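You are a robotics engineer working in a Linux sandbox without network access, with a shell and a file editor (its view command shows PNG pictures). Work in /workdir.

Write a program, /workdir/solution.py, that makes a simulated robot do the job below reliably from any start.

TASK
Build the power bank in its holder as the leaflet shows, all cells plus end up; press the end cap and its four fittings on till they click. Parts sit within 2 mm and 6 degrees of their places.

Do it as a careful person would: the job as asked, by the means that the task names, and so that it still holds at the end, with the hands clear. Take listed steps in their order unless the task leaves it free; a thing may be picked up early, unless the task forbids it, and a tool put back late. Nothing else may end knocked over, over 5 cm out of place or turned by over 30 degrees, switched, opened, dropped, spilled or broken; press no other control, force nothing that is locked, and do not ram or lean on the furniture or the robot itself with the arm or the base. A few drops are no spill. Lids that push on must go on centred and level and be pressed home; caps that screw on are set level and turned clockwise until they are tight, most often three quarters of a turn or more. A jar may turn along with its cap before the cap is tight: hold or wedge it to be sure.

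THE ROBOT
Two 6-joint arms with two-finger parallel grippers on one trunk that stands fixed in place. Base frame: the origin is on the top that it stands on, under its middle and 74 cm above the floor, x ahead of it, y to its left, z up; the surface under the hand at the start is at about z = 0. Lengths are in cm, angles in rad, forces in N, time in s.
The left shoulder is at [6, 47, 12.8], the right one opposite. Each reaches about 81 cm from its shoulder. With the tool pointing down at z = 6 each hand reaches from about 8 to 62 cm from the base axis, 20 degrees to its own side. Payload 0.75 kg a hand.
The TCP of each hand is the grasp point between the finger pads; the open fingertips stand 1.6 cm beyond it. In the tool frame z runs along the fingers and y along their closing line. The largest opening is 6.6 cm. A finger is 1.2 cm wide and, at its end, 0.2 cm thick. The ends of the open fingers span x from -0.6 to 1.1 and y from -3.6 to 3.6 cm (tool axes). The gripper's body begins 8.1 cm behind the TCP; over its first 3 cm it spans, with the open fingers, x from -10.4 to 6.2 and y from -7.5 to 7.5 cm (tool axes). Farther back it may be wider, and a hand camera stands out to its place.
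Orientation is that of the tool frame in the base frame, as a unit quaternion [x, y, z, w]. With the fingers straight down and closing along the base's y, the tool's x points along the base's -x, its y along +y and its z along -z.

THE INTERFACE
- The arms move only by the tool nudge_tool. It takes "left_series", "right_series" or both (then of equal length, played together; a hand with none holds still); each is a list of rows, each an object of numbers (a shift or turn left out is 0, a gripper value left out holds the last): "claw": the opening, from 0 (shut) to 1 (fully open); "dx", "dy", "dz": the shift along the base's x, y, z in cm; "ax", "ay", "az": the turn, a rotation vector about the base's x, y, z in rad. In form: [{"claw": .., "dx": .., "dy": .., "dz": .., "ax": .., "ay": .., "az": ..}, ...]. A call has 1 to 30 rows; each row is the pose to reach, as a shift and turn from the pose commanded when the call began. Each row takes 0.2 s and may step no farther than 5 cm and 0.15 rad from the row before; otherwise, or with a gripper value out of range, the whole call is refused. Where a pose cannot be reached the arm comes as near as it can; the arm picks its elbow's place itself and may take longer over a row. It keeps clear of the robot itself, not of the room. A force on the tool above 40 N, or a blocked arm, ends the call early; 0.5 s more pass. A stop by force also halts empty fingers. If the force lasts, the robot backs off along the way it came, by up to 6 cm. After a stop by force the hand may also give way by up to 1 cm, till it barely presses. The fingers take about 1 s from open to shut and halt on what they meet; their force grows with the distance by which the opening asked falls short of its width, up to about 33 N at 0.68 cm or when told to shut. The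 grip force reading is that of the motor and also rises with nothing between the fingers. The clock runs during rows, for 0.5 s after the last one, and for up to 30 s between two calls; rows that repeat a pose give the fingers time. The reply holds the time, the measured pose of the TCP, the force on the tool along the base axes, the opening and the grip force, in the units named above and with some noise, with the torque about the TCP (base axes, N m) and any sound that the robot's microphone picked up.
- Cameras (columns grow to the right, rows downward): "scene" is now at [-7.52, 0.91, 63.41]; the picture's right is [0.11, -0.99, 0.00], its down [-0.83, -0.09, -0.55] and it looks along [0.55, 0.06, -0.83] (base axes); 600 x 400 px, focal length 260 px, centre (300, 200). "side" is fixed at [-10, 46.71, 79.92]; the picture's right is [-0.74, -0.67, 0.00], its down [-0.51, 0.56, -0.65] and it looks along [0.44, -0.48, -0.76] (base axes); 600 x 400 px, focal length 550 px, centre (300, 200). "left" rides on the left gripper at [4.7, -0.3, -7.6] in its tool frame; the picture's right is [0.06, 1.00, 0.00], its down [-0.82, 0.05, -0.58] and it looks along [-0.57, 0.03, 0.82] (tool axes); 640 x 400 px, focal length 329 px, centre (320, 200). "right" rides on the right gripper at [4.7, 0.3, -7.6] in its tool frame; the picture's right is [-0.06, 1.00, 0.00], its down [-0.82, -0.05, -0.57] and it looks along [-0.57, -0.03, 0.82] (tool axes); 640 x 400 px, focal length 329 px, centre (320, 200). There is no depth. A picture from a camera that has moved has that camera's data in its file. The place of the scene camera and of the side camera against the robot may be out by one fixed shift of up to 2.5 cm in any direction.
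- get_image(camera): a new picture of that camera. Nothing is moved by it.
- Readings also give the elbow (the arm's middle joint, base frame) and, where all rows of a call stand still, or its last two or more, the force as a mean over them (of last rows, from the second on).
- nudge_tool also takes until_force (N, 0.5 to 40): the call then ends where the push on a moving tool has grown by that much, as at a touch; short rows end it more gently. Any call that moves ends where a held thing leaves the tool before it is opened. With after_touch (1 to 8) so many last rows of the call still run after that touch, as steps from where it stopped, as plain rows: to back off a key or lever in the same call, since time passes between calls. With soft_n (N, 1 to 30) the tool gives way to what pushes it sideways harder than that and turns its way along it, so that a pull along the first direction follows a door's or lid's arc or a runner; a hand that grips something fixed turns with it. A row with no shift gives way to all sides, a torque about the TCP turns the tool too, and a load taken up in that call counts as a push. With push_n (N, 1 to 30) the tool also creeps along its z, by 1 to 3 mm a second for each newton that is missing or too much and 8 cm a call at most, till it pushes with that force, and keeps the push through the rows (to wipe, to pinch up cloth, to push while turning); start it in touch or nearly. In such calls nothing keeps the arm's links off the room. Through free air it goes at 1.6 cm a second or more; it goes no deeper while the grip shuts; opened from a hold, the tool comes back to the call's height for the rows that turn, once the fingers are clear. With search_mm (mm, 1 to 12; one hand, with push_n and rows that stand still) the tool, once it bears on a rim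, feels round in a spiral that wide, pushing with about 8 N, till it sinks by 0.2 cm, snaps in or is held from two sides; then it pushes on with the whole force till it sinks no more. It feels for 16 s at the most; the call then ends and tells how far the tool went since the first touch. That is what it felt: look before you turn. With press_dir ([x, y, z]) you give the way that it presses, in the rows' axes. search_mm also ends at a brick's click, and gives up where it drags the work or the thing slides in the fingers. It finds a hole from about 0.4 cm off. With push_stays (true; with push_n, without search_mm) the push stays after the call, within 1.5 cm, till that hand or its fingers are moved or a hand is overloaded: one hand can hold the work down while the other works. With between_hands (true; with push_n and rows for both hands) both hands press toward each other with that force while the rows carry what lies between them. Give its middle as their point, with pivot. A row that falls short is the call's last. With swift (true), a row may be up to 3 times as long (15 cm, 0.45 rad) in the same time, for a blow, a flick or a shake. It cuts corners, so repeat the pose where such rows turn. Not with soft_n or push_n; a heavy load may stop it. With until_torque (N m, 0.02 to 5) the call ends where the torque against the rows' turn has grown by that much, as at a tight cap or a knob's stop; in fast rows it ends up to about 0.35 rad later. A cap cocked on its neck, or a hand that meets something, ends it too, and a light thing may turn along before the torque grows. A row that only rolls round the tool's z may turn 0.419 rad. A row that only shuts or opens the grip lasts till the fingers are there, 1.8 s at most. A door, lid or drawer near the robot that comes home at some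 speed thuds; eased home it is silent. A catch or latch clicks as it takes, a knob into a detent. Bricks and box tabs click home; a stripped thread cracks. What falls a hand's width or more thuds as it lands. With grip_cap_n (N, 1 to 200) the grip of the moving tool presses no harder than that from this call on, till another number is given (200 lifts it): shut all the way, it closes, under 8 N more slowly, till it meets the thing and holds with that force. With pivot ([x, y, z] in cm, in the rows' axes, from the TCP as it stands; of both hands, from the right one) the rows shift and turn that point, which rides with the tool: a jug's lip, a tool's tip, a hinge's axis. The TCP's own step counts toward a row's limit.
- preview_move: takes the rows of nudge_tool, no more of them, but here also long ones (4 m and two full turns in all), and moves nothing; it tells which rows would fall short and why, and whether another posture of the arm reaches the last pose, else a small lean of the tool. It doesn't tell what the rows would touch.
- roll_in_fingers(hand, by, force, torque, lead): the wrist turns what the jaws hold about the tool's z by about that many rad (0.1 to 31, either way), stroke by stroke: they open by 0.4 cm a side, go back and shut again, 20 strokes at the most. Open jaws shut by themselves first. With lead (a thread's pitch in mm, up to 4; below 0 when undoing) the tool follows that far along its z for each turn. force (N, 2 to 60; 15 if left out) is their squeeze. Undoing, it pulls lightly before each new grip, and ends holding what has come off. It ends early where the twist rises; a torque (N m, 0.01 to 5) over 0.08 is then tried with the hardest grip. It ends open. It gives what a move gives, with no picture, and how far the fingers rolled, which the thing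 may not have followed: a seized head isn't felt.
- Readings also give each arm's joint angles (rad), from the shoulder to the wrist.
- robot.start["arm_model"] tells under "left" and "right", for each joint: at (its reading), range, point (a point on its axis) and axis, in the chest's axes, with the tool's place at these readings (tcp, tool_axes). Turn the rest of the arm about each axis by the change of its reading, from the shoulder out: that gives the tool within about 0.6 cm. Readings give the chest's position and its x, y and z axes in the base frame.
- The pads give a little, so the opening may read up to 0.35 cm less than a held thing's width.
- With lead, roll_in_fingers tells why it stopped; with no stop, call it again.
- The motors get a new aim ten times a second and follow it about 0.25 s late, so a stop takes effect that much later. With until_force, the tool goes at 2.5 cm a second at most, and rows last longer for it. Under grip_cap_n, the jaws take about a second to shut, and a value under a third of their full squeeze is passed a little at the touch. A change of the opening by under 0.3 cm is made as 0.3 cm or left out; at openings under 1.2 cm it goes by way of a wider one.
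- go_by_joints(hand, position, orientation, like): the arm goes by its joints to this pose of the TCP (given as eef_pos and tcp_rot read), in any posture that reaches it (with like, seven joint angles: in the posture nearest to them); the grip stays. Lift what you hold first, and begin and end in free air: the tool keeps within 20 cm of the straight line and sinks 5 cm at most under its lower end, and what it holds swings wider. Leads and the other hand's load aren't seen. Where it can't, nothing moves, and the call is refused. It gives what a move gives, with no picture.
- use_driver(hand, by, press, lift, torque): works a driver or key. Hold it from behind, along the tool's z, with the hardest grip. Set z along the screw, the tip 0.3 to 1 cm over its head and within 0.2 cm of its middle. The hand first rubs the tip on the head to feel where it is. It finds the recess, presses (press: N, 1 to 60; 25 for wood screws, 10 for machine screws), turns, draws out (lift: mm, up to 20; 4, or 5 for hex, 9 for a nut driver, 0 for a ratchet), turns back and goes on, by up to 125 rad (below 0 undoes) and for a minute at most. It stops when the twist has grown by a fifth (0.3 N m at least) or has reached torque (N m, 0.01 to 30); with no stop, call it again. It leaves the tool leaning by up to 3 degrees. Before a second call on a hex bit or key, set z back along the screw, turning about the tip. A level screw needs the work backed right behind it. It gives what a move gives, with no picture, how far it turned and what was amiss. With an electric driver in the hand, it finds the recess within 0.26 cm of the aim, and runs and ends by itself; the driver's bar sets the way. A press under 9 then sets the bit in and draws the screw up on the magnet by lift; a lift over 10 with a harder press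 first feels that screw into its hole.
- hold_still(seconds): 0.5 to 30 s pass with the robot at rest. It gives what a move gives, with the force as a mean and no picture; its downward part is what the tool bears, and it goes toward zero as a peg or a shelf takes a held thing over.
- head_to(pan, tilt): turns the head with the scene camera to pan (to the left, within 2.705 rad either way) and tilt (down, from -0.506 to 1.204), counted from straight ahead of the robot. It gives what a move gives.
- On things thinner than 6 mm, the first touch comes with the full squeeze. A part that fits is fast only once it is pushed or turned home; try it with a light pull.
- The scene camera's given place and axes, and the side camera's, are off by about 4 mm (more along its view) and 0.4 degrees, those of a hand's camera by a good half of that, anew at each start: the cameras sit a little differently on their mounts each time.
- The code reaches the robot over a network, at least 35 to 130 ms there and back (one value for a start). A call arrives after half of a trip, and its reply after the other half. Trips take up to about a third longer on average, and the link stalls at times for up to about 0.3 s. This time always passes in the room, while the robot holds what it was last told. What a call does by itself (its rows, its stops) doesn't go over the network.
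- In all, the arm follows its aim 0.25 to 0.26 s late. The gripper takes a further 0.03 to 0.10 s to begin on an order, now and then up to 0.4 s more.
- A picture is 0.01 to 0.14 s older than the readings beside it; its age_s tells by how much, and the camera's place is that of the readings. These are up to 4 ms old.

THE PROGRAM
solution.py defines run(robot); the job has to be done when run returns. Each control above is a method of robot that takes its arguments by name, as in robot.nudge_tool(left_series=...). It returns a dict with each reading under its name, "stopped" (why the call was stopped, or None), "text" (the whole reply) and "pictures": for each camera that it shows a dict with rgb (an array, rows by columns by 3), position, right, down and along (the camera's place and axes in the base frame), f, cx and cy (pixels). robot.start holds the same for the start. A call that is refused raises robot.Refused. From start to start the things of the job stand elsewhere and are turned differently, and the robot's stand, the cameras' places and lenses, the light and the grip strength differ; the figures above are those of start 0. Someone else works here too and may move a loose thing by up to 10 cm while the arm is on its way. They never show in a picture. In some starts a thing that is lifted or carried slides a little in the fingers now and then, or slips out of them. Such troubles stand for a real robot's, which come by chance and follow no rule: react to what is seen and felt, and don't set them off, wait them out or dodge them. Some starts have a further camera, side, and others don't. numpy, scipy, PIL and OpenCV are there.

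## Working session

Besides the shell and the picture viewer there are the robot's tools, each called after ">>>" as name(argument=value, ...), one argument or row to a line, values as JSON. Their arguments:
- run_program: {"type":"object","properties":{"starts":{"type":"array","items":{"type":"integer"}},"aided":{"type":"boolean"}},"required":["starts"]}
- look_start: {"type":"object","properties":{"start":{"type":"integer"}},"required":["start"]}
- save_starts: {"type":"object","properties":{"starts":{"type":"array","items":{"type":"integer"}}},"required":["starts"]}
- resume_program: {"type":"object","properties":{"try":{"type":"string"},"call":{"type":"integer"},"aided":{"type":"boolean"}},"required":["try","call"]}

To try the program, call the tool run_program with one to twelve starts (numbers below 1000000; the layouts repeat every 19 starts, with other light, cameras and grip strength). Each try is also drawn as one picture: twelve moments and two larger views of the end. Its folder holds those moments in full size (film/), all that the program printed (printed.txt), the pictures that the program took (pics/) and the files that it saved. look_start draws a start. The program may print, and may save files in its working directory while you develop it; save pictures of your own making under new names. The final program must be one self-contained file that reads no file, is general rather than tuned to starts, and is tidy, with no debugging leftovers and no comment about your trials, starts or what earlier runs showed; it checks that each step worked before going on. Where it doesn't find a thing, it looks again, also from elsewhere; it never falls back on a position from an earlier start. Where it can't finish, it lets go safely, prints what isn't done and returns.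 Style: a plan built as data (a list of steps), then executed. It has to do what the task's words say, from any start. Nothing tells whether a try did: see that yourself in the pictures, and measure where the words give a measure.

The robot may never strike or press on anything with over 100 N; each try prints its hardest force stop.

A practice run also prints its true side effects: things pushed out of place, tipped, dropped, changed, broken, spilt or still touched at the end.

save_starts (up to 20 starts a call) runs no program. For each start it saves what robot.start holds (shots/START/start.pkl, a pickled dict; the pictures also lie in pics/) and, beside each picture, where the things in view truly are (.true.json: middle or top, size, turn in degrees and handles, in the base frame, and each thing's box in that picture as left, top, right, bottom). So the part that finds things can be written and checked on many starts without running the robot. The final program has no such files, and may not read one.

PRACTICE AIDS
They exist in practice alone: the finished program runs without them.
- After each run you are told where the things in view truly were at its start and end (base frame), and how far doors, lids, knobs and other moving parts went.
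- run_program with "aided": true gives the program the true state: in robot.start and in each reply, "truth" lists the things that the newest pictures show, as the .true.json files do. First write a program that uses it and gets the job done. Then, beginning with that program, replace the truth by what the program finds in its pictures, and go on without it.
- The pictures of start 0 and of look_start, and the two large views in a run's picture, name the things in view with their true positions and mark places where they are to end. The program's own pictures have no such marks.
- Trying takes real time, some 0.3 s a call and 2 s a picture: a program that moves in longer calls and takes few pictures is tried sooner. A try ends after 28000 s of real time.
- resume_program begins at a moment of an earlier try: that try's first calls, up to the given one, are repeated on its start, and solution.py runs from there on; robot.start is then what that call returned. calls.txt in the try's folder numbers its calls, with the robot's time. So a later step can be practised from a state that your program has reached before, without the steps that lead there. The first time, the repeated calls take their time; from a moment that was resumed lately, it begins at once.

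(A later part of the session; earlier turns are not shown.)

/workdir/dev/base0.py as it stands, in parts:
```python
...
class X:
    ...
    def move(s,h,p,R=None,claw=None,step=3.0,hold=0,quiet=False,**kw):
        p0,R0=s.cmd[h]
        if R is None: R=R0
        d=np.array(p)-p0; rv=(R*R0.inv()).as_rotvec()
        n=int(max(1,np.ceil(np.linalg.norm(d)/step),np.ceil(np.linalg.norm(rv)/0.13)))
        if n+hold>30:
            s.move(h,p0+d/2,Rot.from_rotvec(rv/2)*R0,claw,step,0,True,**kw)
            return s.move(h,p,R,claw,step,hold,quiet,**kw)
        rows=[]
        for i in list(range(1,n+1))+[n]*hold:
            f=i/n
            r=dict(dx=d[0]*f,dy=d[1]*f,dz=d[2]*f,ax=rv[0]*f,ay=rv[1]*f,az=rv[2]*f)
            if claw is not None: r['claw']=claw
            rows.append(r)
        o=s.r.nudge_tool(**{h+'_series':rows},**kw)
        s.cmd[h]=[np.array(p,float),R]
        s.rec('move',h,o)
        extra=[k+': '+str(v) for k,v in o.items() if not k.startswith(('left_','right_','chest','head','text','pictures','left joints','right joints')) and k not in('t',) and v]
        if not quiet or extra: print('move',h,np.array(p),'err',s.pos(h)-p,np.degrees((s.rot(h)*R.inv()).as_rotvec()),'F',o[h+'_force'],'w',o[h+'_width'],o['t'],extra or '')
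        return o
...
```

>>> run_program(
  starts=[7],
  aided=true,
)

```text
start 7: the program ran to its end; ended at 100 s after 103 calls; force stops 0; side effects: none; picture: runs/003_start7/film.png
truly, at the start (base frame, cm): purple cell middle [11.9, 4.7, 3.3], turned -29.0 degrees; purple cell middle [26.6, 16.0, 3.9], turned -90.0 degrees; purple cell middle [18.8, 1.8, 3.3], turned 105.0 degrees; purple cell middle [49.5, 21.1, 3.6], turned 176.0 degrees; purple cell middle [32.0, 16.0, 3.9], turned -90.0 degrees; purple cell middle [32.0, 11.8, 3.9], turned -90.0 degrees; orange cell spacer middle [38.2, 24.9, 1.0], turned 102.0 degrees; contact strip middle [45.8, 23.5, 1.1], turned -92.0 degrees; green charge board middle [39.8, 7.5, 1.4], turned -88.0 degrees; charge gauge middle [45.8, 7.5, 1.3], turned -90.0 degrees; blue aluminium sleeve middle [45.3, -21.5, 3.8], turned -92.0 degrees; white end cap middle [37.8, -21.5, 1.5], turned -90.0 degrees; rubber port cover middle [19.0, -17.0, 0.6], turned -163.0 degrees; rubber port cover middle [11.3, -21.2, 0.6], turned -138.0 degrees; red power button middle [28.0, -26.0, 0.9], turned 88.0 degrees; yellow torch lens middle [25.1, -13.6, 0.9], turned -168.0 degrees
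truly, at the end (base frame, cm): purple cell middle [11.9, 4.7, 3.3], turned -29.0 degrees; purple cell middle [26.6, 16.0, 3.9], turned -90.0 degrees; purple cell middle [18.8, 1.8, 3.3], turned 105.0 degrees; purple cell middle [49.5, 21.1, 3.6], turned 176.0 degrees; purple cell middle [32.0, 16.0, 3.9], turned -90.0 degrees; purple cell middle [32.0, 11.8, 3.9], turned -90.0 degrees; orange cell spacer middle [38.2, 24.9, 1.0], turned 102.0 degrees; contact strip middle [45.8, 23.5, 1.1], turned -92.0 degrees; green charge board middle [39.8, 7.5, 1.4], turned -88.0 degrees; charge gauge middle [45.8, 7.5, 1.3], turned -90.0 degrees; blue aluminium sleeve middle [45.3, -21.5, 3.8], turned -92.0 degrees; white end cap middle [37.8, -21.5, 1.5], turned -90.0 degrees; rubber port cover middle [19.0, -17.0, 0.6], turned -163.0 degrees; rubber port cover middle [11.3, -21.2, 0.6], turned -138.0 degrees; red power button middle [28.0, -26.0, 0.9], turned 88.0 degrees; yellow torch lens middle [25.1, -13.6, 0.9], turned -168.0 degrees
'centre': [28.0, -26.0, 0.9], 'size': [1.2, 1.2, 1.2], 'yaw': 88.0, 'tilt': 0, 'foot_top_z': [0.3, 1.5]}, {'name': 'yellow torch lens', 'centre': [25.1, -13.6, 0.9], 'size': [1.2, 1.2, 1.2], 'yaw': -168.0, 'tilt': 0, 'foot_top_z': [0.3, 1.5]}]"]
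move right [30. -3. 14.] err [-0.14 -0.13 -0.74] [-1.15  0.46 -0.11] F [10.3, 18.0, 4.1] w 6.59 99.7 ["truth: [{'name': 'purple cell', 'centre': [11.9, 4.7, 3.3], 'size': [1.8, 1.8, 6.5], 'yaw': -29.0, 'tilt': 0, 'foot_top_z': [0.0, 6.5]}, {'name': 'purple cell', 'centre': [26.6, 16.0, 3.9], 'size': [1.8, 1.8, 6.5], 'yaw': -90.0, 'tilt': 0, 'foot_top_z': [0.6, 7.1]}, {'name': 'purple cell', 'centre': [18.8, 1.8, 3.3], 'size': [1.8, 1.8, 6.5], 'yaw': 105.0, 'tilt': 0, 'foot_top_z': [0.0, 6.5]}, {'name': 'purple cell', 'centre': [49.5, 21.1, 3.6], 'size': [1.8, 1.8, 6.5], 'yaw': 176.0, 'tilt': 0, 'foot_top_z': [0.3, 6.8]}, {'name': 'purple cell', 'centre': [32.0, 16.0, 3.9], 'size': [1.8, 1.8, 6.5], 'yaw': -90.0, 'tilt': 0, 'foot_top_z': [0.6, 7.1]}, {'name': 'purple cell', 'centre': [32.0, 11.8, 3.9], 'size': [1.8, 1.8, 6.5], 'yaw': -90.0, 'tilt': 0, 'foot_top_z': [0.6, 7.1]}, {'name': 'orange cell spacer', 'centre': [38.2, 24.9, 1.0], 'size': [12.6, 2.4, 1.4], 'yaw': 102.0, 'tilt': 0, 'foot_top_z': [0.3, 1.7]}, {'name': 'contact strip', 'centre': [45.8, 23.5, 1.1], 'size': [11.2, 1.1, 0.3], 'yaw': -92.0, 'tilt': 0, 'foot_top_z': [1.0, 1.3]}, {'name': 'green charge board', 'centre': [39.8, 7.5, 1.4], 'size': [11.8, 2.0, 0.8], 'yaw': -88.0, 'tilt': 0, 'foot_top_z': [1.0, 1.8]}, {'name': 'charge gauge', 'centre': [45.8, 7.5, 1.3], 'size': [2.0, 1.2, 0.6], 'yaw': -90.0, 'tilt': 0, 'foot_top_z': [1.0, 1.6]}, {'name': 'blue aluminium sleeve', 'centre': [45.3, -21.5, 3.8], 'size': [13.1, 2.9, 7.1], 'yaw': -92.0, 'tilt': 0, 'foot_top_z': [0.3, 7.4]}, {'name': 'white end cap', 'centre': [37.8, -21.5, 1.5], 'size': [13.1, 2.9, 1.0], 'yaw': -90.0, 'tilt': 0, 'foot_top_z': [1.0, 2.0]}, {'name': 'rubber port cover', 'centre': [19.0, -17.0, 0.6], 'size': [1.7, 1.0, 1.1], 'yaw': -163.0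, 'tilt': 0, 'foot_top_z': [0.0, 1.1]}, {'name': 'rubber port cover', 'centre': [11.3, -21.2, 0.6], 'size': [1.7, 1.0, 1.1], 'yaw': -138.0, 'tilt': 0, 'foot_top_z': [0.0, 1.1]}, {'name': 'red power button', 'centre': [28.0, -26.0, 0.9], 'size': [1.2, 1.2, 1.2], 'yaw': 88.0, 'tilt': 0, 'foot_top_z': [0.3, 1.5]}, {'name': 'yellow torch lens', 'centre': [25.1, -13.6, 0.9], 'size': [1.2, 1.2, 1.2], 'yaw': -168.0, 'tilt': 0, 'foot_top_z': [0.3, 1.5]}]"]
```

```bash
cd /workdir; sed -i "s/k not in('t',)/k not in('t','truth')/" dev/base0.py; sed 's/\["truth.*//' runs/003_start7/printed.txt | cut -c1-140; cat > dev/sheet.py <<'EOF'
import sys,pickle,cv2,numpy as np
def sheet(ims,cols,out='/workdir/v/a.png'):
    h=max(i.shape[0] for i in ims); w=max(i.shape[1] for i in ims)
    ims=[cv2.copyMakeBorder(i,0,h-i.shape[0],0,w-i.shape[1],0) for i in ims]
    while len(ims)%cols: ims.append(ims[0]*0)
    cv2.imwrite(out,np.vstack([np.hstack(ims[i:i+cols]) for i in range(0,len(ims),cols)]))
def gam(im,g=0.6): return (255*(im/255.)**g).astype(np.uint8)
EOF
python3 -c "
import sys; sys.path.insert(0,'dev')
from sheet import *
d=pickle.load(open('runs/003_start7/log.pkl','rb'))
P=d['pics']
ims=[gam(cv2.rotate(p['rgb'][:,:,::-1],cv2.ROTATE_180),0.7) for p in P]
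sheet(ims[:6],3,'v/a.png'); sheet(ims[6:15],3,'v/b.png'); sheet(ims[15:],3,'v/c.png')
"
```

```text
move left [30 36 24] err [ 0.34 -0.39  0.56] [0.   0.23 0.23] F [10.0, -5.0, 3.8] w 6.59 1.9 
move right [ 28 -10  18] err [ 0.14  0.12 -0.56] [-1.03  0.57  0.  ] F [9.8, 14.6, 4.8] w 6.59 3.0 
move right [29.75 -1.5  11.57] err [-0.24 -0.6   0.18] [ 0.11 -0.23  0.  ] F [-9.1, -18.0, -3.6] w 6.59 4.8 
move right [31.66 -1.5   8.56] err [-0.32 -0.39  0.33] [ 0.43 -0.48 -0.38] F [-11.8, -16.4, -2.4] w 6.59 6.2 
move right [31.14 -4.    7.29] err [-0.19 -0.4  -1.09] [-1.15  0.8   0.  ] F [10.8, 17.8, -0.2] w 6.59 7.7 
move right [26.85 -1.5  10.86] err [-0.14 -0.21 -1.02] [-0.98  0.3   0.29] F [6.3, 16.6, 0.3] w 6.59 9.3 
move right [29.91 -1.89 11.57] err [-0.34 -0.28  0.28] [0.65 0.52 0.03] F [-10.5, -17.7, -4.5] w 6.59 11.7 
move right [30.3  -2.05 11.57] err [-0.25 -0.23  0.33] [-0.08  1.54  0.16] F [-8.7, -15.8, -3.8] w 6.59 14.1 
move right [30.3  -5.62 10.53] err [-0.29 -0.21 -0.71] [-1.39  2.6   0.66] F [9.9, 13.3, 0.6] w 6.59 16.0 
move right [ 28 -10  18] err [-0.11 -0.31  0.47] [ 0.34 -0.46  0.34] F [-8.2, -13.6, -5.7] w 6.59 19.2 
move right [ 38.74 -21.5   10.53] err [-0.35  0.01  0.61] [ 0.55 -0.13 -0.28] F [-5.7, -2.7, 0.9] w 6.59 21.3 
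move right [ 36.68 -21.5    7.62] err [-0.13 -0.21 -0.3 ] [-0.13  0.99  0.1 ] F [10.9, 9.0, -0.6] w 6.59 23.2 
move right [ 46.66 -21.5   12.56] err [-0.56 -0.21  0.59] [ 0.56 -0.13 -0.16] F [-17.2, -8.8, -5.6] w 6.59 25.0 
move right [ 27.63 -26.     4.92] err [-0.22 -0.48  0.29] [-0.11  0.19 -0.02] F [7.7, 9.9, -1.1] w 6.59 27.4 
move right [ 24.73 -13.6    4.92] err [ 0.1  -0.65  0.77] [ 0.41 -0.51  0.31] F [-3.6, -11.6, -1.2] w 6.59 29.4 
move right [ 18.63 -17.     4.92] err [ 0.14 -0.11  0.23] [-0.15 -0.28  0.21] F [3.6, 10.7, -4.9] w 6.59 31.1 
move right [ 19.   -18.05   4.8 ] err [-0.35 -0.34  0.79] [0.43 1.4  0.71] F [-6.8, -5.8, 0.5] w 6.59 34.7 
move right [ 20.15 -17.     4.34] err [-0.31 -0.38  0.65] [ 0.34 -0.46  0.46] F [-6.1, -11.1, -1.3] w 6.59 38.3 
move right [ 25 -25  15] err [-0.21 -0.24 -0.11] [-0.57  0.57  0.  ] F [-1.3, -0.7, -8.5] w 6.59 39.9 
move left [36 22 16] err [-0.41  0.34  0.53] [-0.23  0.    0.  ] F [-7.8, 7.6, -2.5] w 6.59 41.7 
move left [38.94  7.5  11.02] err [-0.23  0.42 -0.12] [-0.34 -0.34  0.  ] F [-11.6, 14.9, -3.5] w 6.59 43.8 
move left [40.46 10.    5.38] err [-0.61  0.33 -0.96] [ 0.81  0.76 -0.19] F [10.2, -11.3, -0.7] w 6.59 45.5 
move left [40.46  5.    5.38] err [-0.37  0.25  0.24] [-0.34 -0.27 -0.13] F [-11.0, 15.5, -2.5] w 6.59 46.9 
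move left [46.46  7.5   5.38] err [-0.39  0.2   0.05] [-0.22 -0.27 -0.12] F [-16.7, 15.3, -2.0] w 6.59 48.5 
move left [40 12 12] err [ 0.17  0.26 -1.24] [0.69 0.34 0.34] F [13.4, -13.1, -1.0] w 6.59 49.9 
move left [40.83 24.   11.97] err [-0.28  0.1  -0.9 ] [0.69 1.15 0.  ] F [12.6, -9.3, 1.0] w 6.59 51.9 
move left [38.57 24.9   7.21] err [-0.23  0.23 -0.71] [ 0.57  1.03 -0.11] F [12.2, -7.8, -2.2] w 6.59 53.3 
move left [40.04 24.9   6.92] err [-0.35  0.15  0.26] [-0.13 -0.64 -0.1 ] F [-11.6, 6.4, -1.5] w 6.59 54.9 
move left [36 22 16] err [ 0.05  0.18 -0.92] [ 0.8   1.26 -0.11] F [6.8, -5.2, -3.9] w 6.59 56.5 
move left [29.76 15.   13.62] err [-0.36  0.29  0.42] [ 0.   -0.23  0.  ] F [-6.6, 9.6, -1.6] w 6.59 58.3 
move left [30 36 24] err [ 0.2  -0.16 -0.11] [ 0.    0.69 -0.11] F [1.0, -1.9, -7.3] w 6.59 60.5 
move right [30 -3 14] err [-0.23 -0.34  0.37] [ 0.23 -0.11 -0.11] F [-9.1, -18.3, -6.0] w 6.59 63.3 
move right [30.2 -3.  14. ] err [-0.4  -0.27  0.4 ] [ 0.23 -0.11 -0.11] F [-10.9, -17.6, -6.1] w 6.59 64.0 
move right [30.4 -3.  14. ] err [-0.42 -0.21  0.33] [ 0.23 -0.11 -0.11] F [-9.7, -17.8, -5.9] w 6.59 64.8 
move right [30.6 -3.  14. ] err [-0.43 -0.15  0.33] [ 0.23 -0.11  0.  ] F [-9.7, -17.4, -6.1] w 6.59 65.5 
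move right [30.8 -3.  14. ] err [-0.39 -0.13  0.38] [ 0.23 -0.11  0.  ] F [-11.1, -17.7, -5.8] w 6.59 66.3 
move right [31. -3. 14.] err [-0.37 -0.12  0.32] [ 0.23 -0.11  0.  ] F [-9.7, -15.4, -5.4] w 6.59 67.1 
move right [31.2 -3.  14. ] err [-0.4  -0.06  0.25] [ 0.23 -0.11  0.  ] F [-11.2, -17.0, -5.7] w 6.59 67.8 
move right [31.4 -3.  14. ] err [-0.5  -0.09  0.27] [ 0.23 -0.11  0.  ] F [-10.8, -18.3, -6.2] w 6.59 68.6 
move right [31.6 -3.  14. ] err [-0.52 -0.1   0.33] [ 0.23 -0.11 -0.11] F [-10.4, -18.0, -6.6] w 6.59 69.3 
move right [31.4 -3.  14. ] err [-0.28 -0.05  0.35] [ 0.23 -0.11 -0.11] F [-3.9, -7.0, -3.0] w 6.59 70.1 
move right [31.2 -3.  14. ] err [-0.08 -0.05  0.34] [ 0.23 -0.11 -0.11] F [1.3, 2.2, 3.9] w 6.59 70.8 
move right [31. -3. 14.] err [ 0.   -0.08  0.24] [ 0.    0.   -0.11] F [7.0, 9.5, 5.3] w 6.59 71.6 
move right [30.8 -3.  14. ] err [ 0.02 -0.01  0.21] [0. 0. 0.] F [6.4, 9.0, 5.3] w 6.59 72.4 
move right [30.6 -3.  14. ] err [ 0.   -0.05 -0.14] [-0.34  0.23  0.  ] F [6.6, 12.7, 5.2] w 6.59 73.1 
move right [30.4 -3.  14. ] err [ 0.06 -0.11 -0.32] [-0.57  0.34  0.  ] F [8.4, 14.6, 4.0] w 6.59 73.9 
move right [30.2 -3.  14. ] err [ 0.1  -0.01 -0.41] [-0.57  0.34 -0.11] F [9.2, 14.9, 4.8] w 6.59 74.6 
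move right [30. -3. 14.] err [ 0.03 -0.11 -0.81] [-1.03  0.46 -0.11] F [10.2, 17.9, 4.2] w 6.59 75.4 
move right [30.  -2.8 14. ] err [-0.12 -0.23 -0.81] [-1.03  0.46 -0.11] F [-1.1, -3.5, -4.7] w 6.59 76.1 
move right [30.  -2.6 14. ] err [-0.05 -0.28 -0.58] [-0.69  0.34 -0.11] F [-6.6, -12.0, -7.1] w 6.59 76.9 
move right [30.  -2.4 14. ] err [-0.08 -0.28 -0.13] [-0.34  0.11 -0.11] F [-6.8, -15.3, -6.9] w 6.59 77.7 
move right [30.  -2.2 14. ] err [-0.06 -0.37  0.11] [ 0.    0.   -0.11] F [-7.7, -17.4, -6.5] w 6.59 78.4 
move right [30. -2. 14.] err [-0.17 -0.31  0.32] [ 0.23 -0.11 -0.11] F [-9.0, -18.3, -6.5] w 6.59 79.2 
move right [30.  -1.8 14. ] err [-0.08 -0.33  0.28] [ 0.23 -0.11 -0.11] F [-9.7, -19.6, -7.1] w 6.59 79.9 
move right [30.  -1.6 14. ] err [-0.05 -0.35  0.22] [ 0.23 -0.11 -0.11] F [-10.3, -20.6, -7.0] w 6.59 80.7 
move right [30.  -1.4 14. ] err [-0.06 -0.43  0.22] [ 0.11 -0.11 -0.11] F [-9.9, -18.7, -6.7] w 6.59 81.4 
move right [30.  -1.6 14. ] err [-0.06 -0.22  0.23] [ 0.11 -0.11 -0.11] F [-5.3, -11.4, -2.2] w 6.59 82.2 
move right [30.  -1.8 14. ] err [-0.08 -0.04  0.12] [ 0.11 -0.11 -0.11] F [5.3, 9.3, 6.0] w 6.59 83.0 
move right [30. -2. 14.] err [-0.08  0.14  0.04] [-0.11  0.   -0.11] F [5.2, 11.0, 5.0] w 6.59 83.7 
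move right [30.  -2.2 14. ] err [-0.17  0.01 -0.69] [-0.8   0.34 -0.11] F [9.4, 16.3, 4.0] w 6.59 84.5 
move right [30.  -2.4 14. ] err [-0.2   0.02 -1.12] [-1.15  0.57 -0.11] F [9.7, 20.9, 3.5] w 6.59 85.2 
move right [30.  -2.6 14. ] err [-0.23  0.02 -1.25] [-1.38  0.69 -0.11] F [10.7, 21.3, 3.7] w 6.59 86.0 
move right [30.  -2.8 14. ] err [-0.19  0.02 -1.2 ] [-1.26  0.69 -0.11] F [10.7, 21.0, 4.2] w 6.59 86.7 
move right [30. -3. 14.] err [-0.18 -0.06 -1.17] [-1.26  0.69 -0.11] F [10.2, 21.0, 3.3] w 6.59 87.5 
move right [30.  -3.  14.2] err [-0.18 -0.08 -1.36] [-1.26  0.69 -0.11] F [6.1, 11.3, -3.0] w 6.59 88.2 
move right [30.  -3.  14.4] err [-0.22 -0.13 -1.52] [-1.49  0.69 -0.11] F [3.9, 6.1, -4.3] w 6.59 89.0 
move right [30.  -3.  14.6] err [-0.25 -0.18 -1.63] [-1.6   0.8  -0.11] F [-2.2, -2.8, -8.3] w 6.59 89.8 
move right [30.  -3.  14.8] err [-0.25 -0.2  -1.59] [-1.72  0.92 -0.11] F [-1.6, -3.4, -9.2] w 6.59 90.6 
move right [30. -3. 15.] err [-0.17 -0.19 -1.54] [-1.6   0.8  -0.11] F [-3.1, -2.9, -7.9] w 6.59 91.4 
move right [30.  -3.  15.2] err [-0.18 -0.22 -1.52] [-1.72  0.92 -0.11] F [-1.5, -2.7, -7.7] w 6.59 92.1 
move right [30.  -3.  15.4] err [-0.11 -0.11 -1.23] [-1.38  0.69 -0.11] F [-2.8, -5.0, -7.7] w 6.59 92.9 
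move right [30.  -3.  15.6] err [-0.14 -0.17 -1.32] [-1.49  0.8  -0.11] F [-0.8, -2.2, -7.0] w 6.59 93.6 
move right [30.  -3.  15.4] err [-0.14 -0.16 -1.09] [-1.49  0.8  -0.11] F [4.6, 8.2, -1.2] w 6.59 94.4 
move right [30.  -3.  15.2] err [-0.12 -0.13 -0.87] [-1.38  0.69 -0.11] F [4.1, 7.8, 0.0] w 6.59 95.2 
move right [30. -3. 15.] err [-0.02 -0.02 -0.74] [-1.03  0.46 -0.11] F [9.9, 18.1, 4.5] w 6.59 95.9 
move right [30.  -3.  14.8] err [-0.09 -0.04 -0.73] [-1.15  0.46 -0.11] F [10.2, 18.4, 4.4] w 6.59 96.7 
move right [30.  -3.  14.6] err [-0.09 -0.1  -0.91] [-1.15  0.57 -0.11] F [9.6, 19.8, 4.0] w 6.59 97.4 
move right [30.  -3.  14.4] err [-0.06 -0.05 -0.75] [-1.03  0.46 -0.11] F [10.3, 17.1, 3.4] w 6.59 98.2 
move right [30.  -3.  14.2] err [-0.11 -0.09 -0.73] [-1.03  0.46 -0.11] F [9.1, 18.2, 4.1] w 6.59 98.9 
move right [30. -3. 14.] err [-0.14 -0.13 -0.74] [-1.15  0.46 -0.11] F [10.3, 18.0, 4.1] w 6.59 99.7 
```

View /workdir/v/a.png

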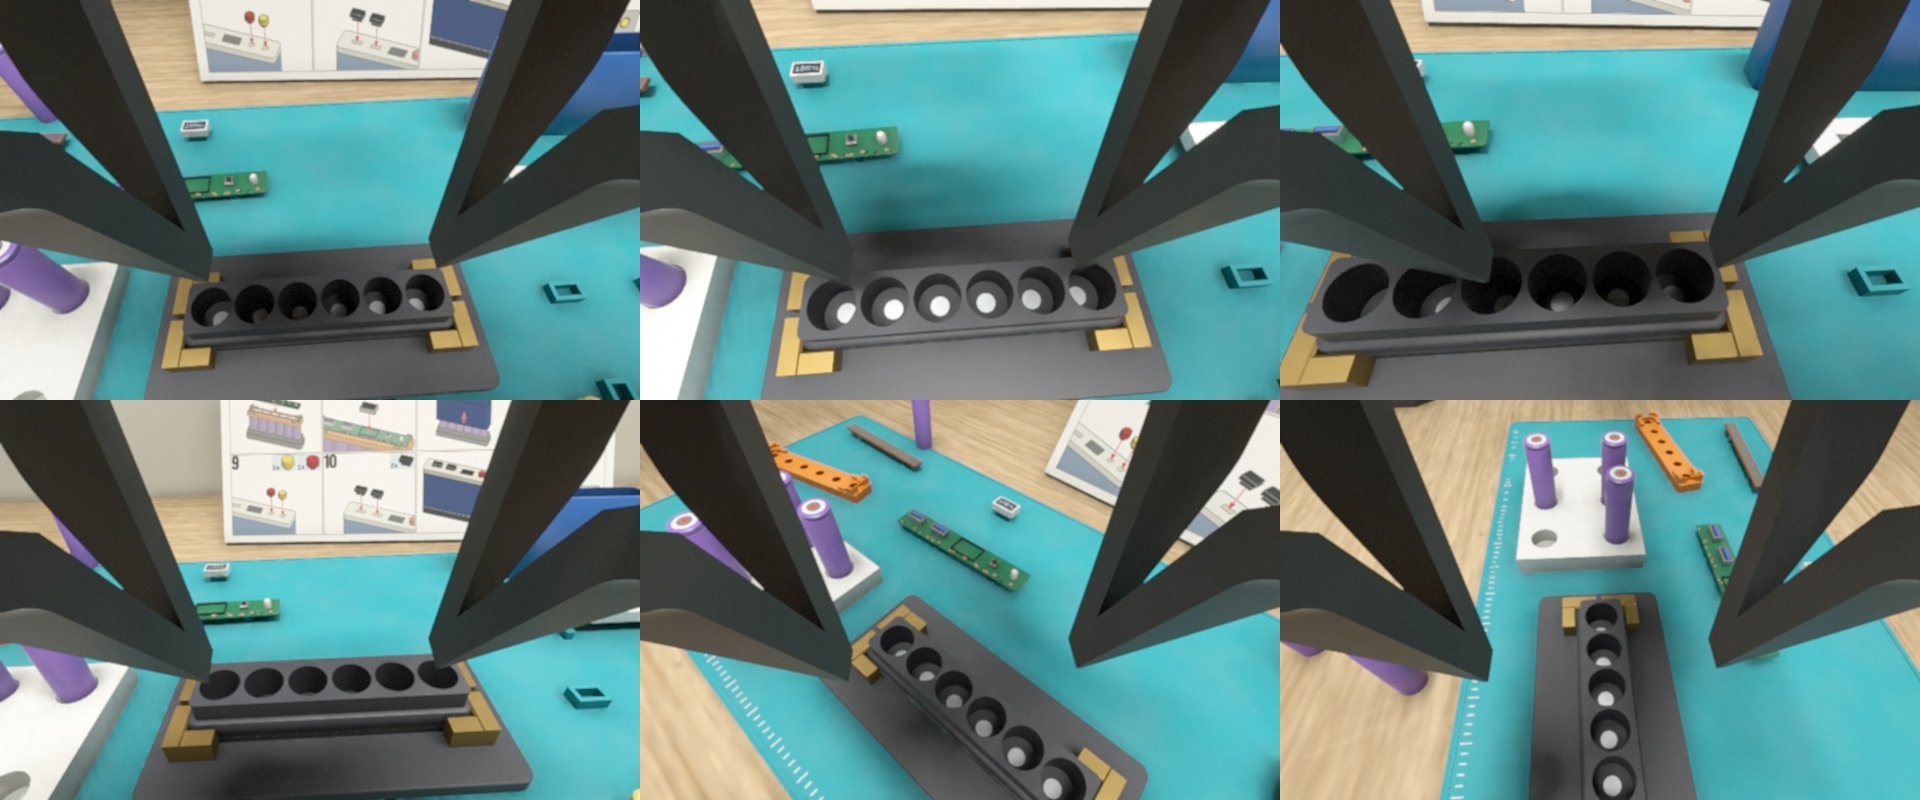

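View /workdir/v/b.png

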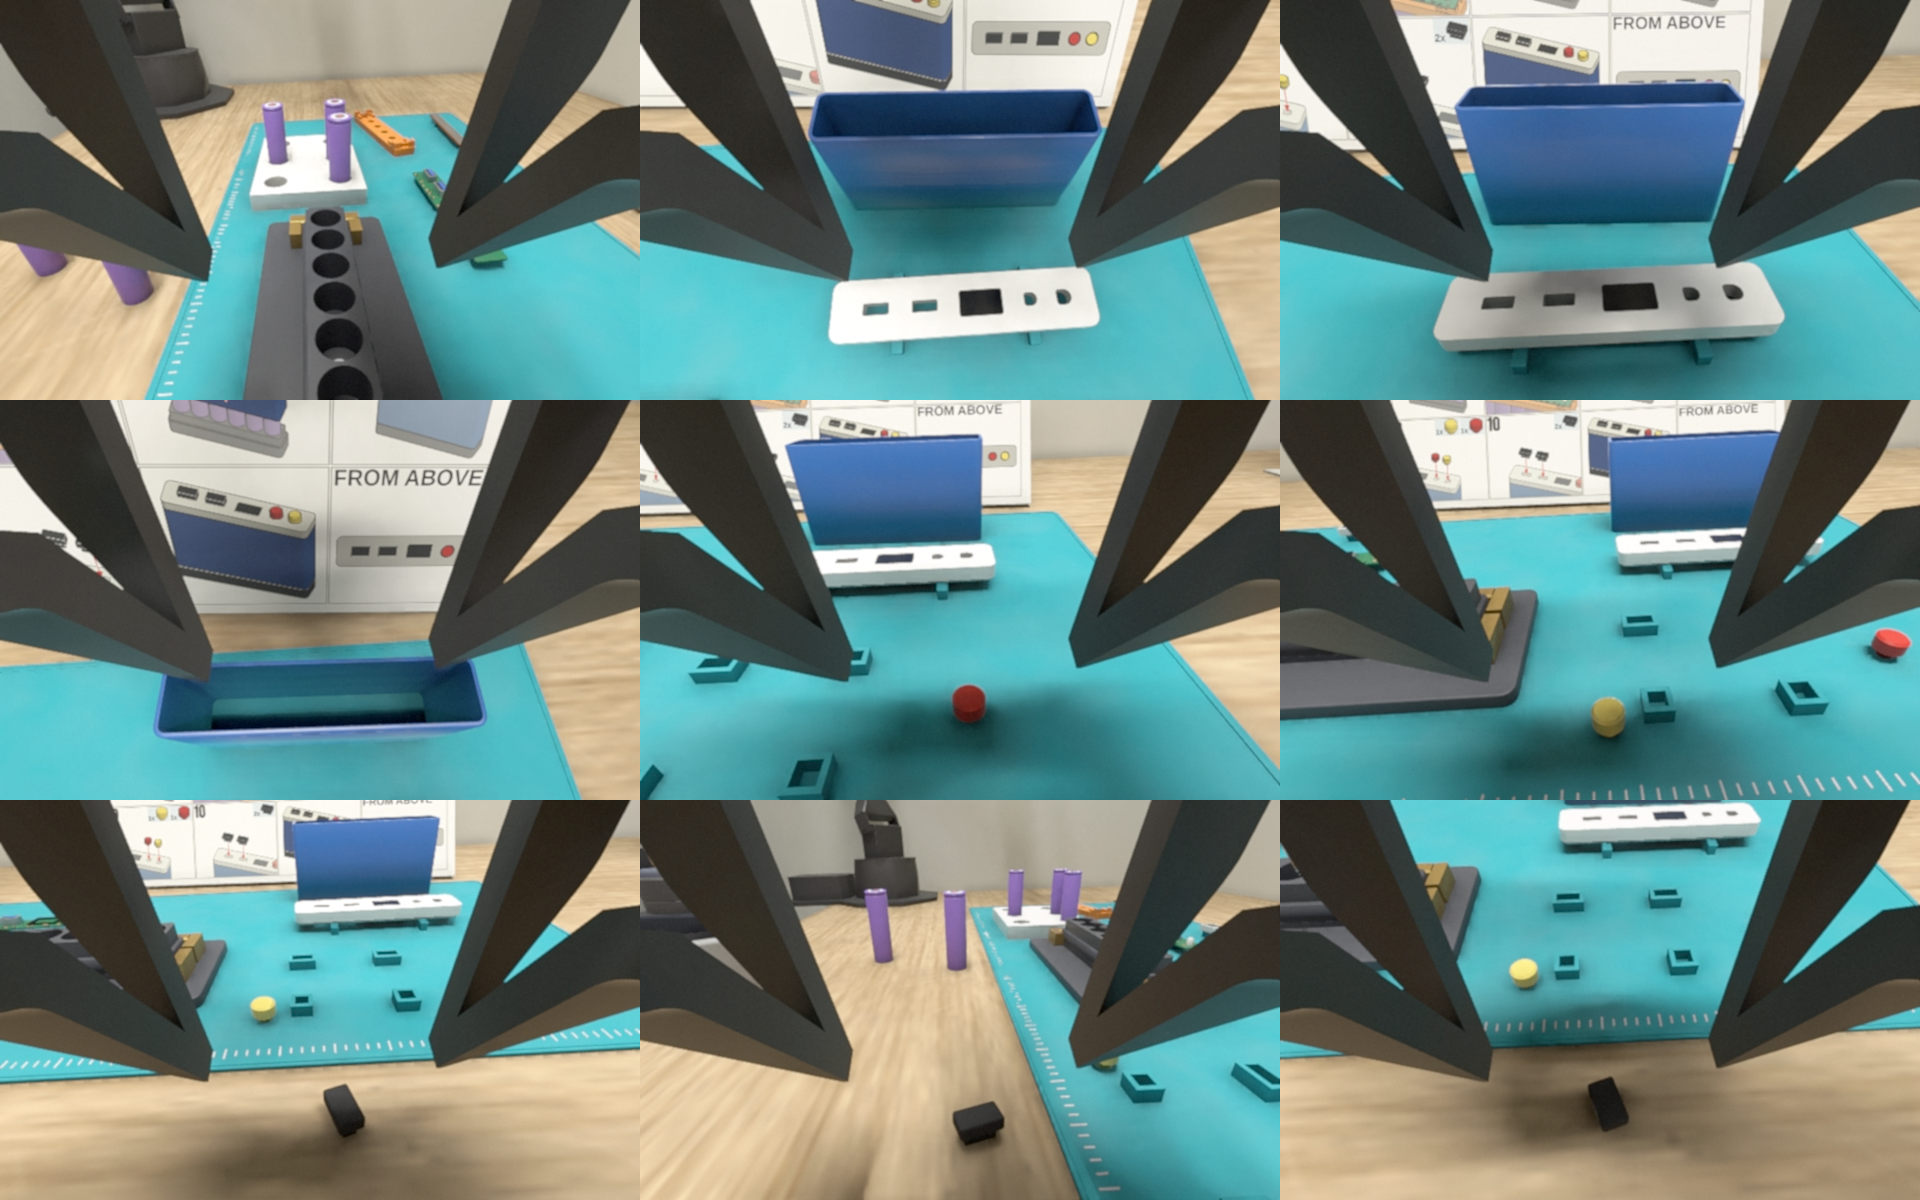

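View /workdir/v/c.png

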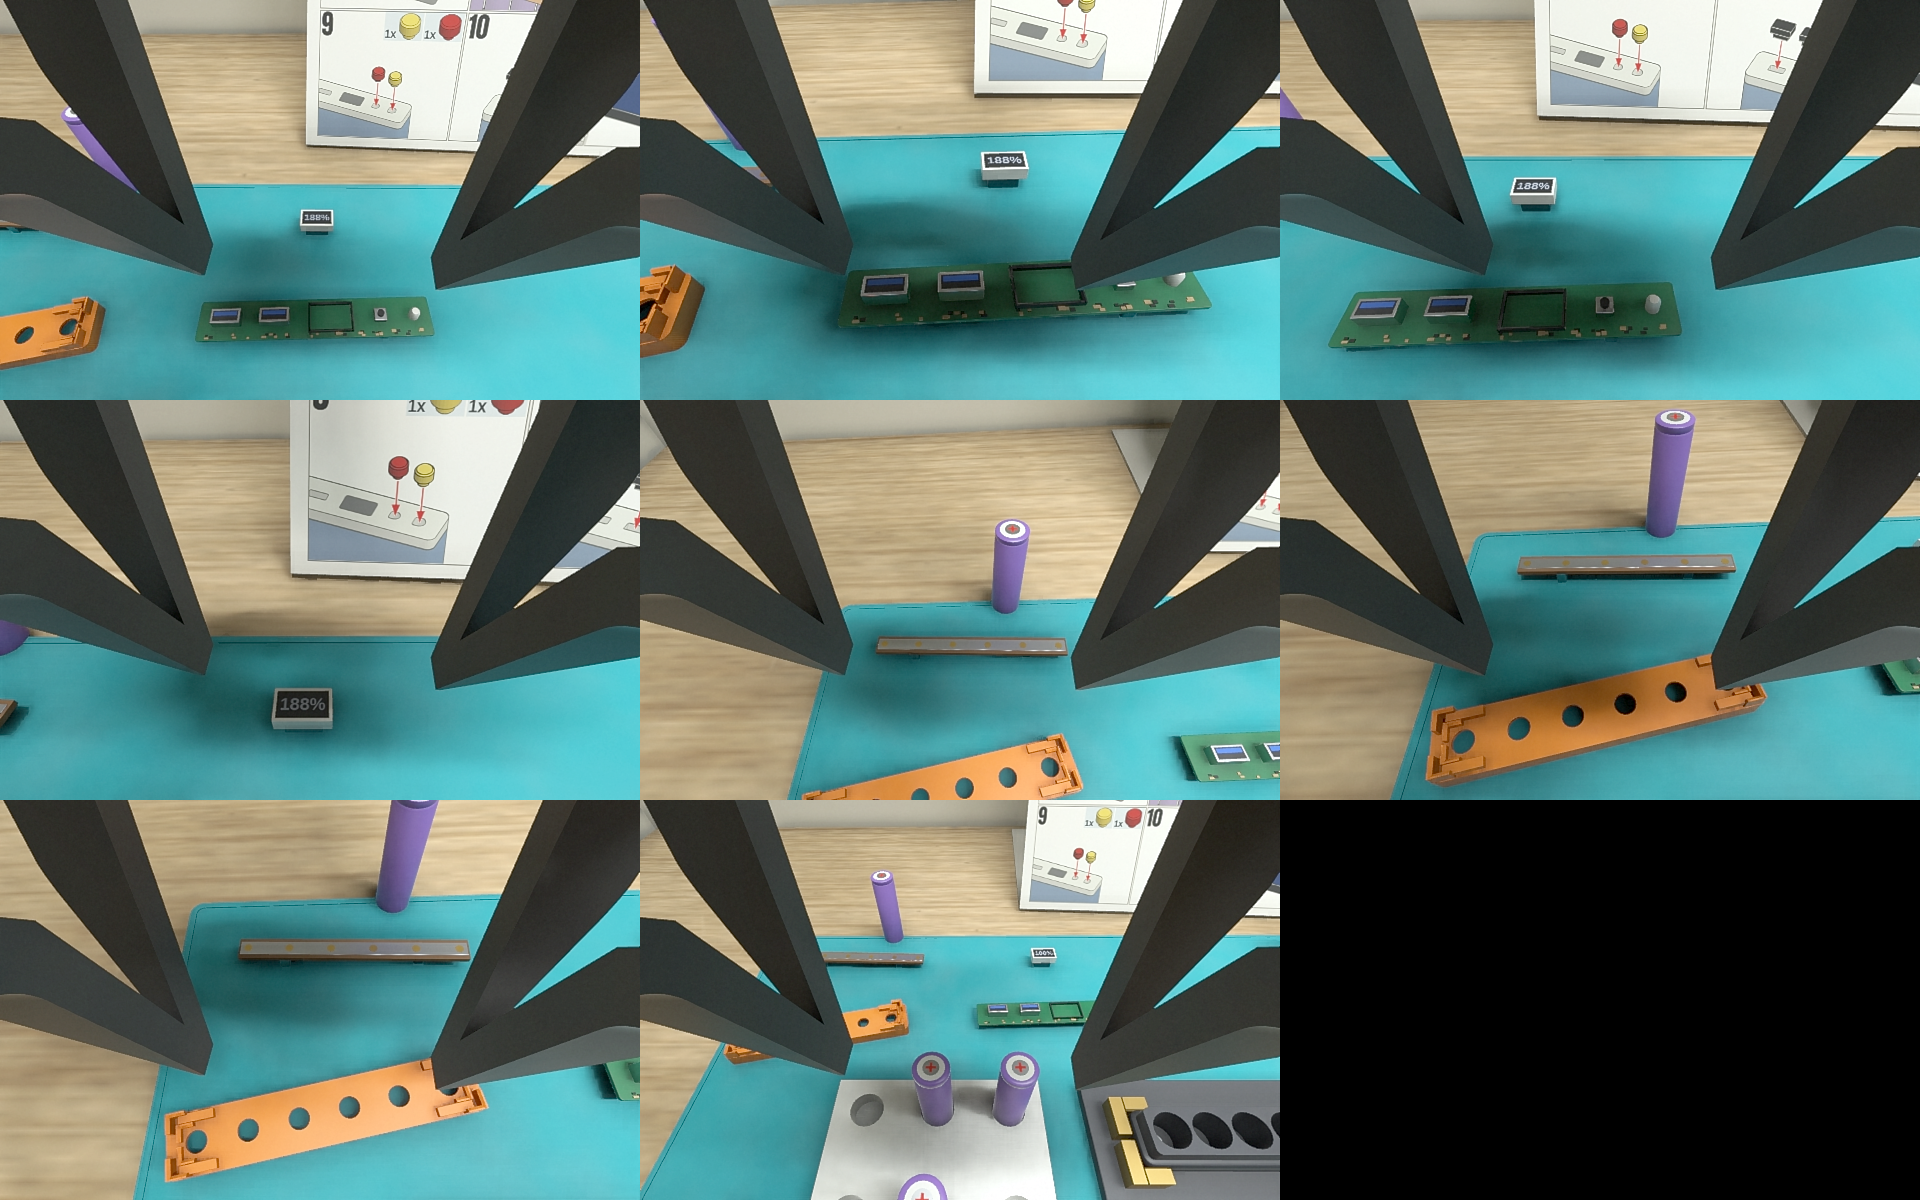

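```bash
cd /workdir; cat >> dev/sheet.py <<'EOF'
def crop(p,cx,cy,w,h,z,g=0.7,rot=True):
    im=p['rgb'][:,:,::-1] if isinstance(p,dict) else p
    if rot: im=cv2.rotate(im,cv2.ROTATE_180)
    M=np.array([[z,0,-(cx-w/2)*z],[0,z,-(cy-h/2)*z]],float)
    return gam(cv2.warpAffine(np.ascontiguousarray(im),M,(int(w*z),int(h*z)),flags=cv2.INTER_CUBIC),g)
EOF
python3 -c "
import sys; sys.path.insert(0,'dev')
from sheet import *
d=pickle.load(open('runs/003_start7/log.pkl','rb'))
P=d['pics']
d2=[cv2.imread(f'runs/002_start7/pics/{n}_right.png') for n in ('014','016')]
ims=[crop(P[7],400,300,100,60,5),crop(P[8],420,295,100,60,5),crop(P[21],200,340,100,60,5),
crop(P[11],600,245,60,36,8.33),crop(P[13],338,322,70,42,7.14,0.4),crop(P[12],343,310,100,60,5,0.4),
crop(d2[1],280,113,100,60,5,1),crop(d2[1],235,180,125,75,4,1),crop(d2[1],400,170,100,60,5,1),
crop(P[18],410,85,150,90,3.33,1),crop(P[20],180,345,120,72,4.16),crop(P[16],390,285,100,60,5)]
sheet(ims,3)
"
```

```text
(no output)
```

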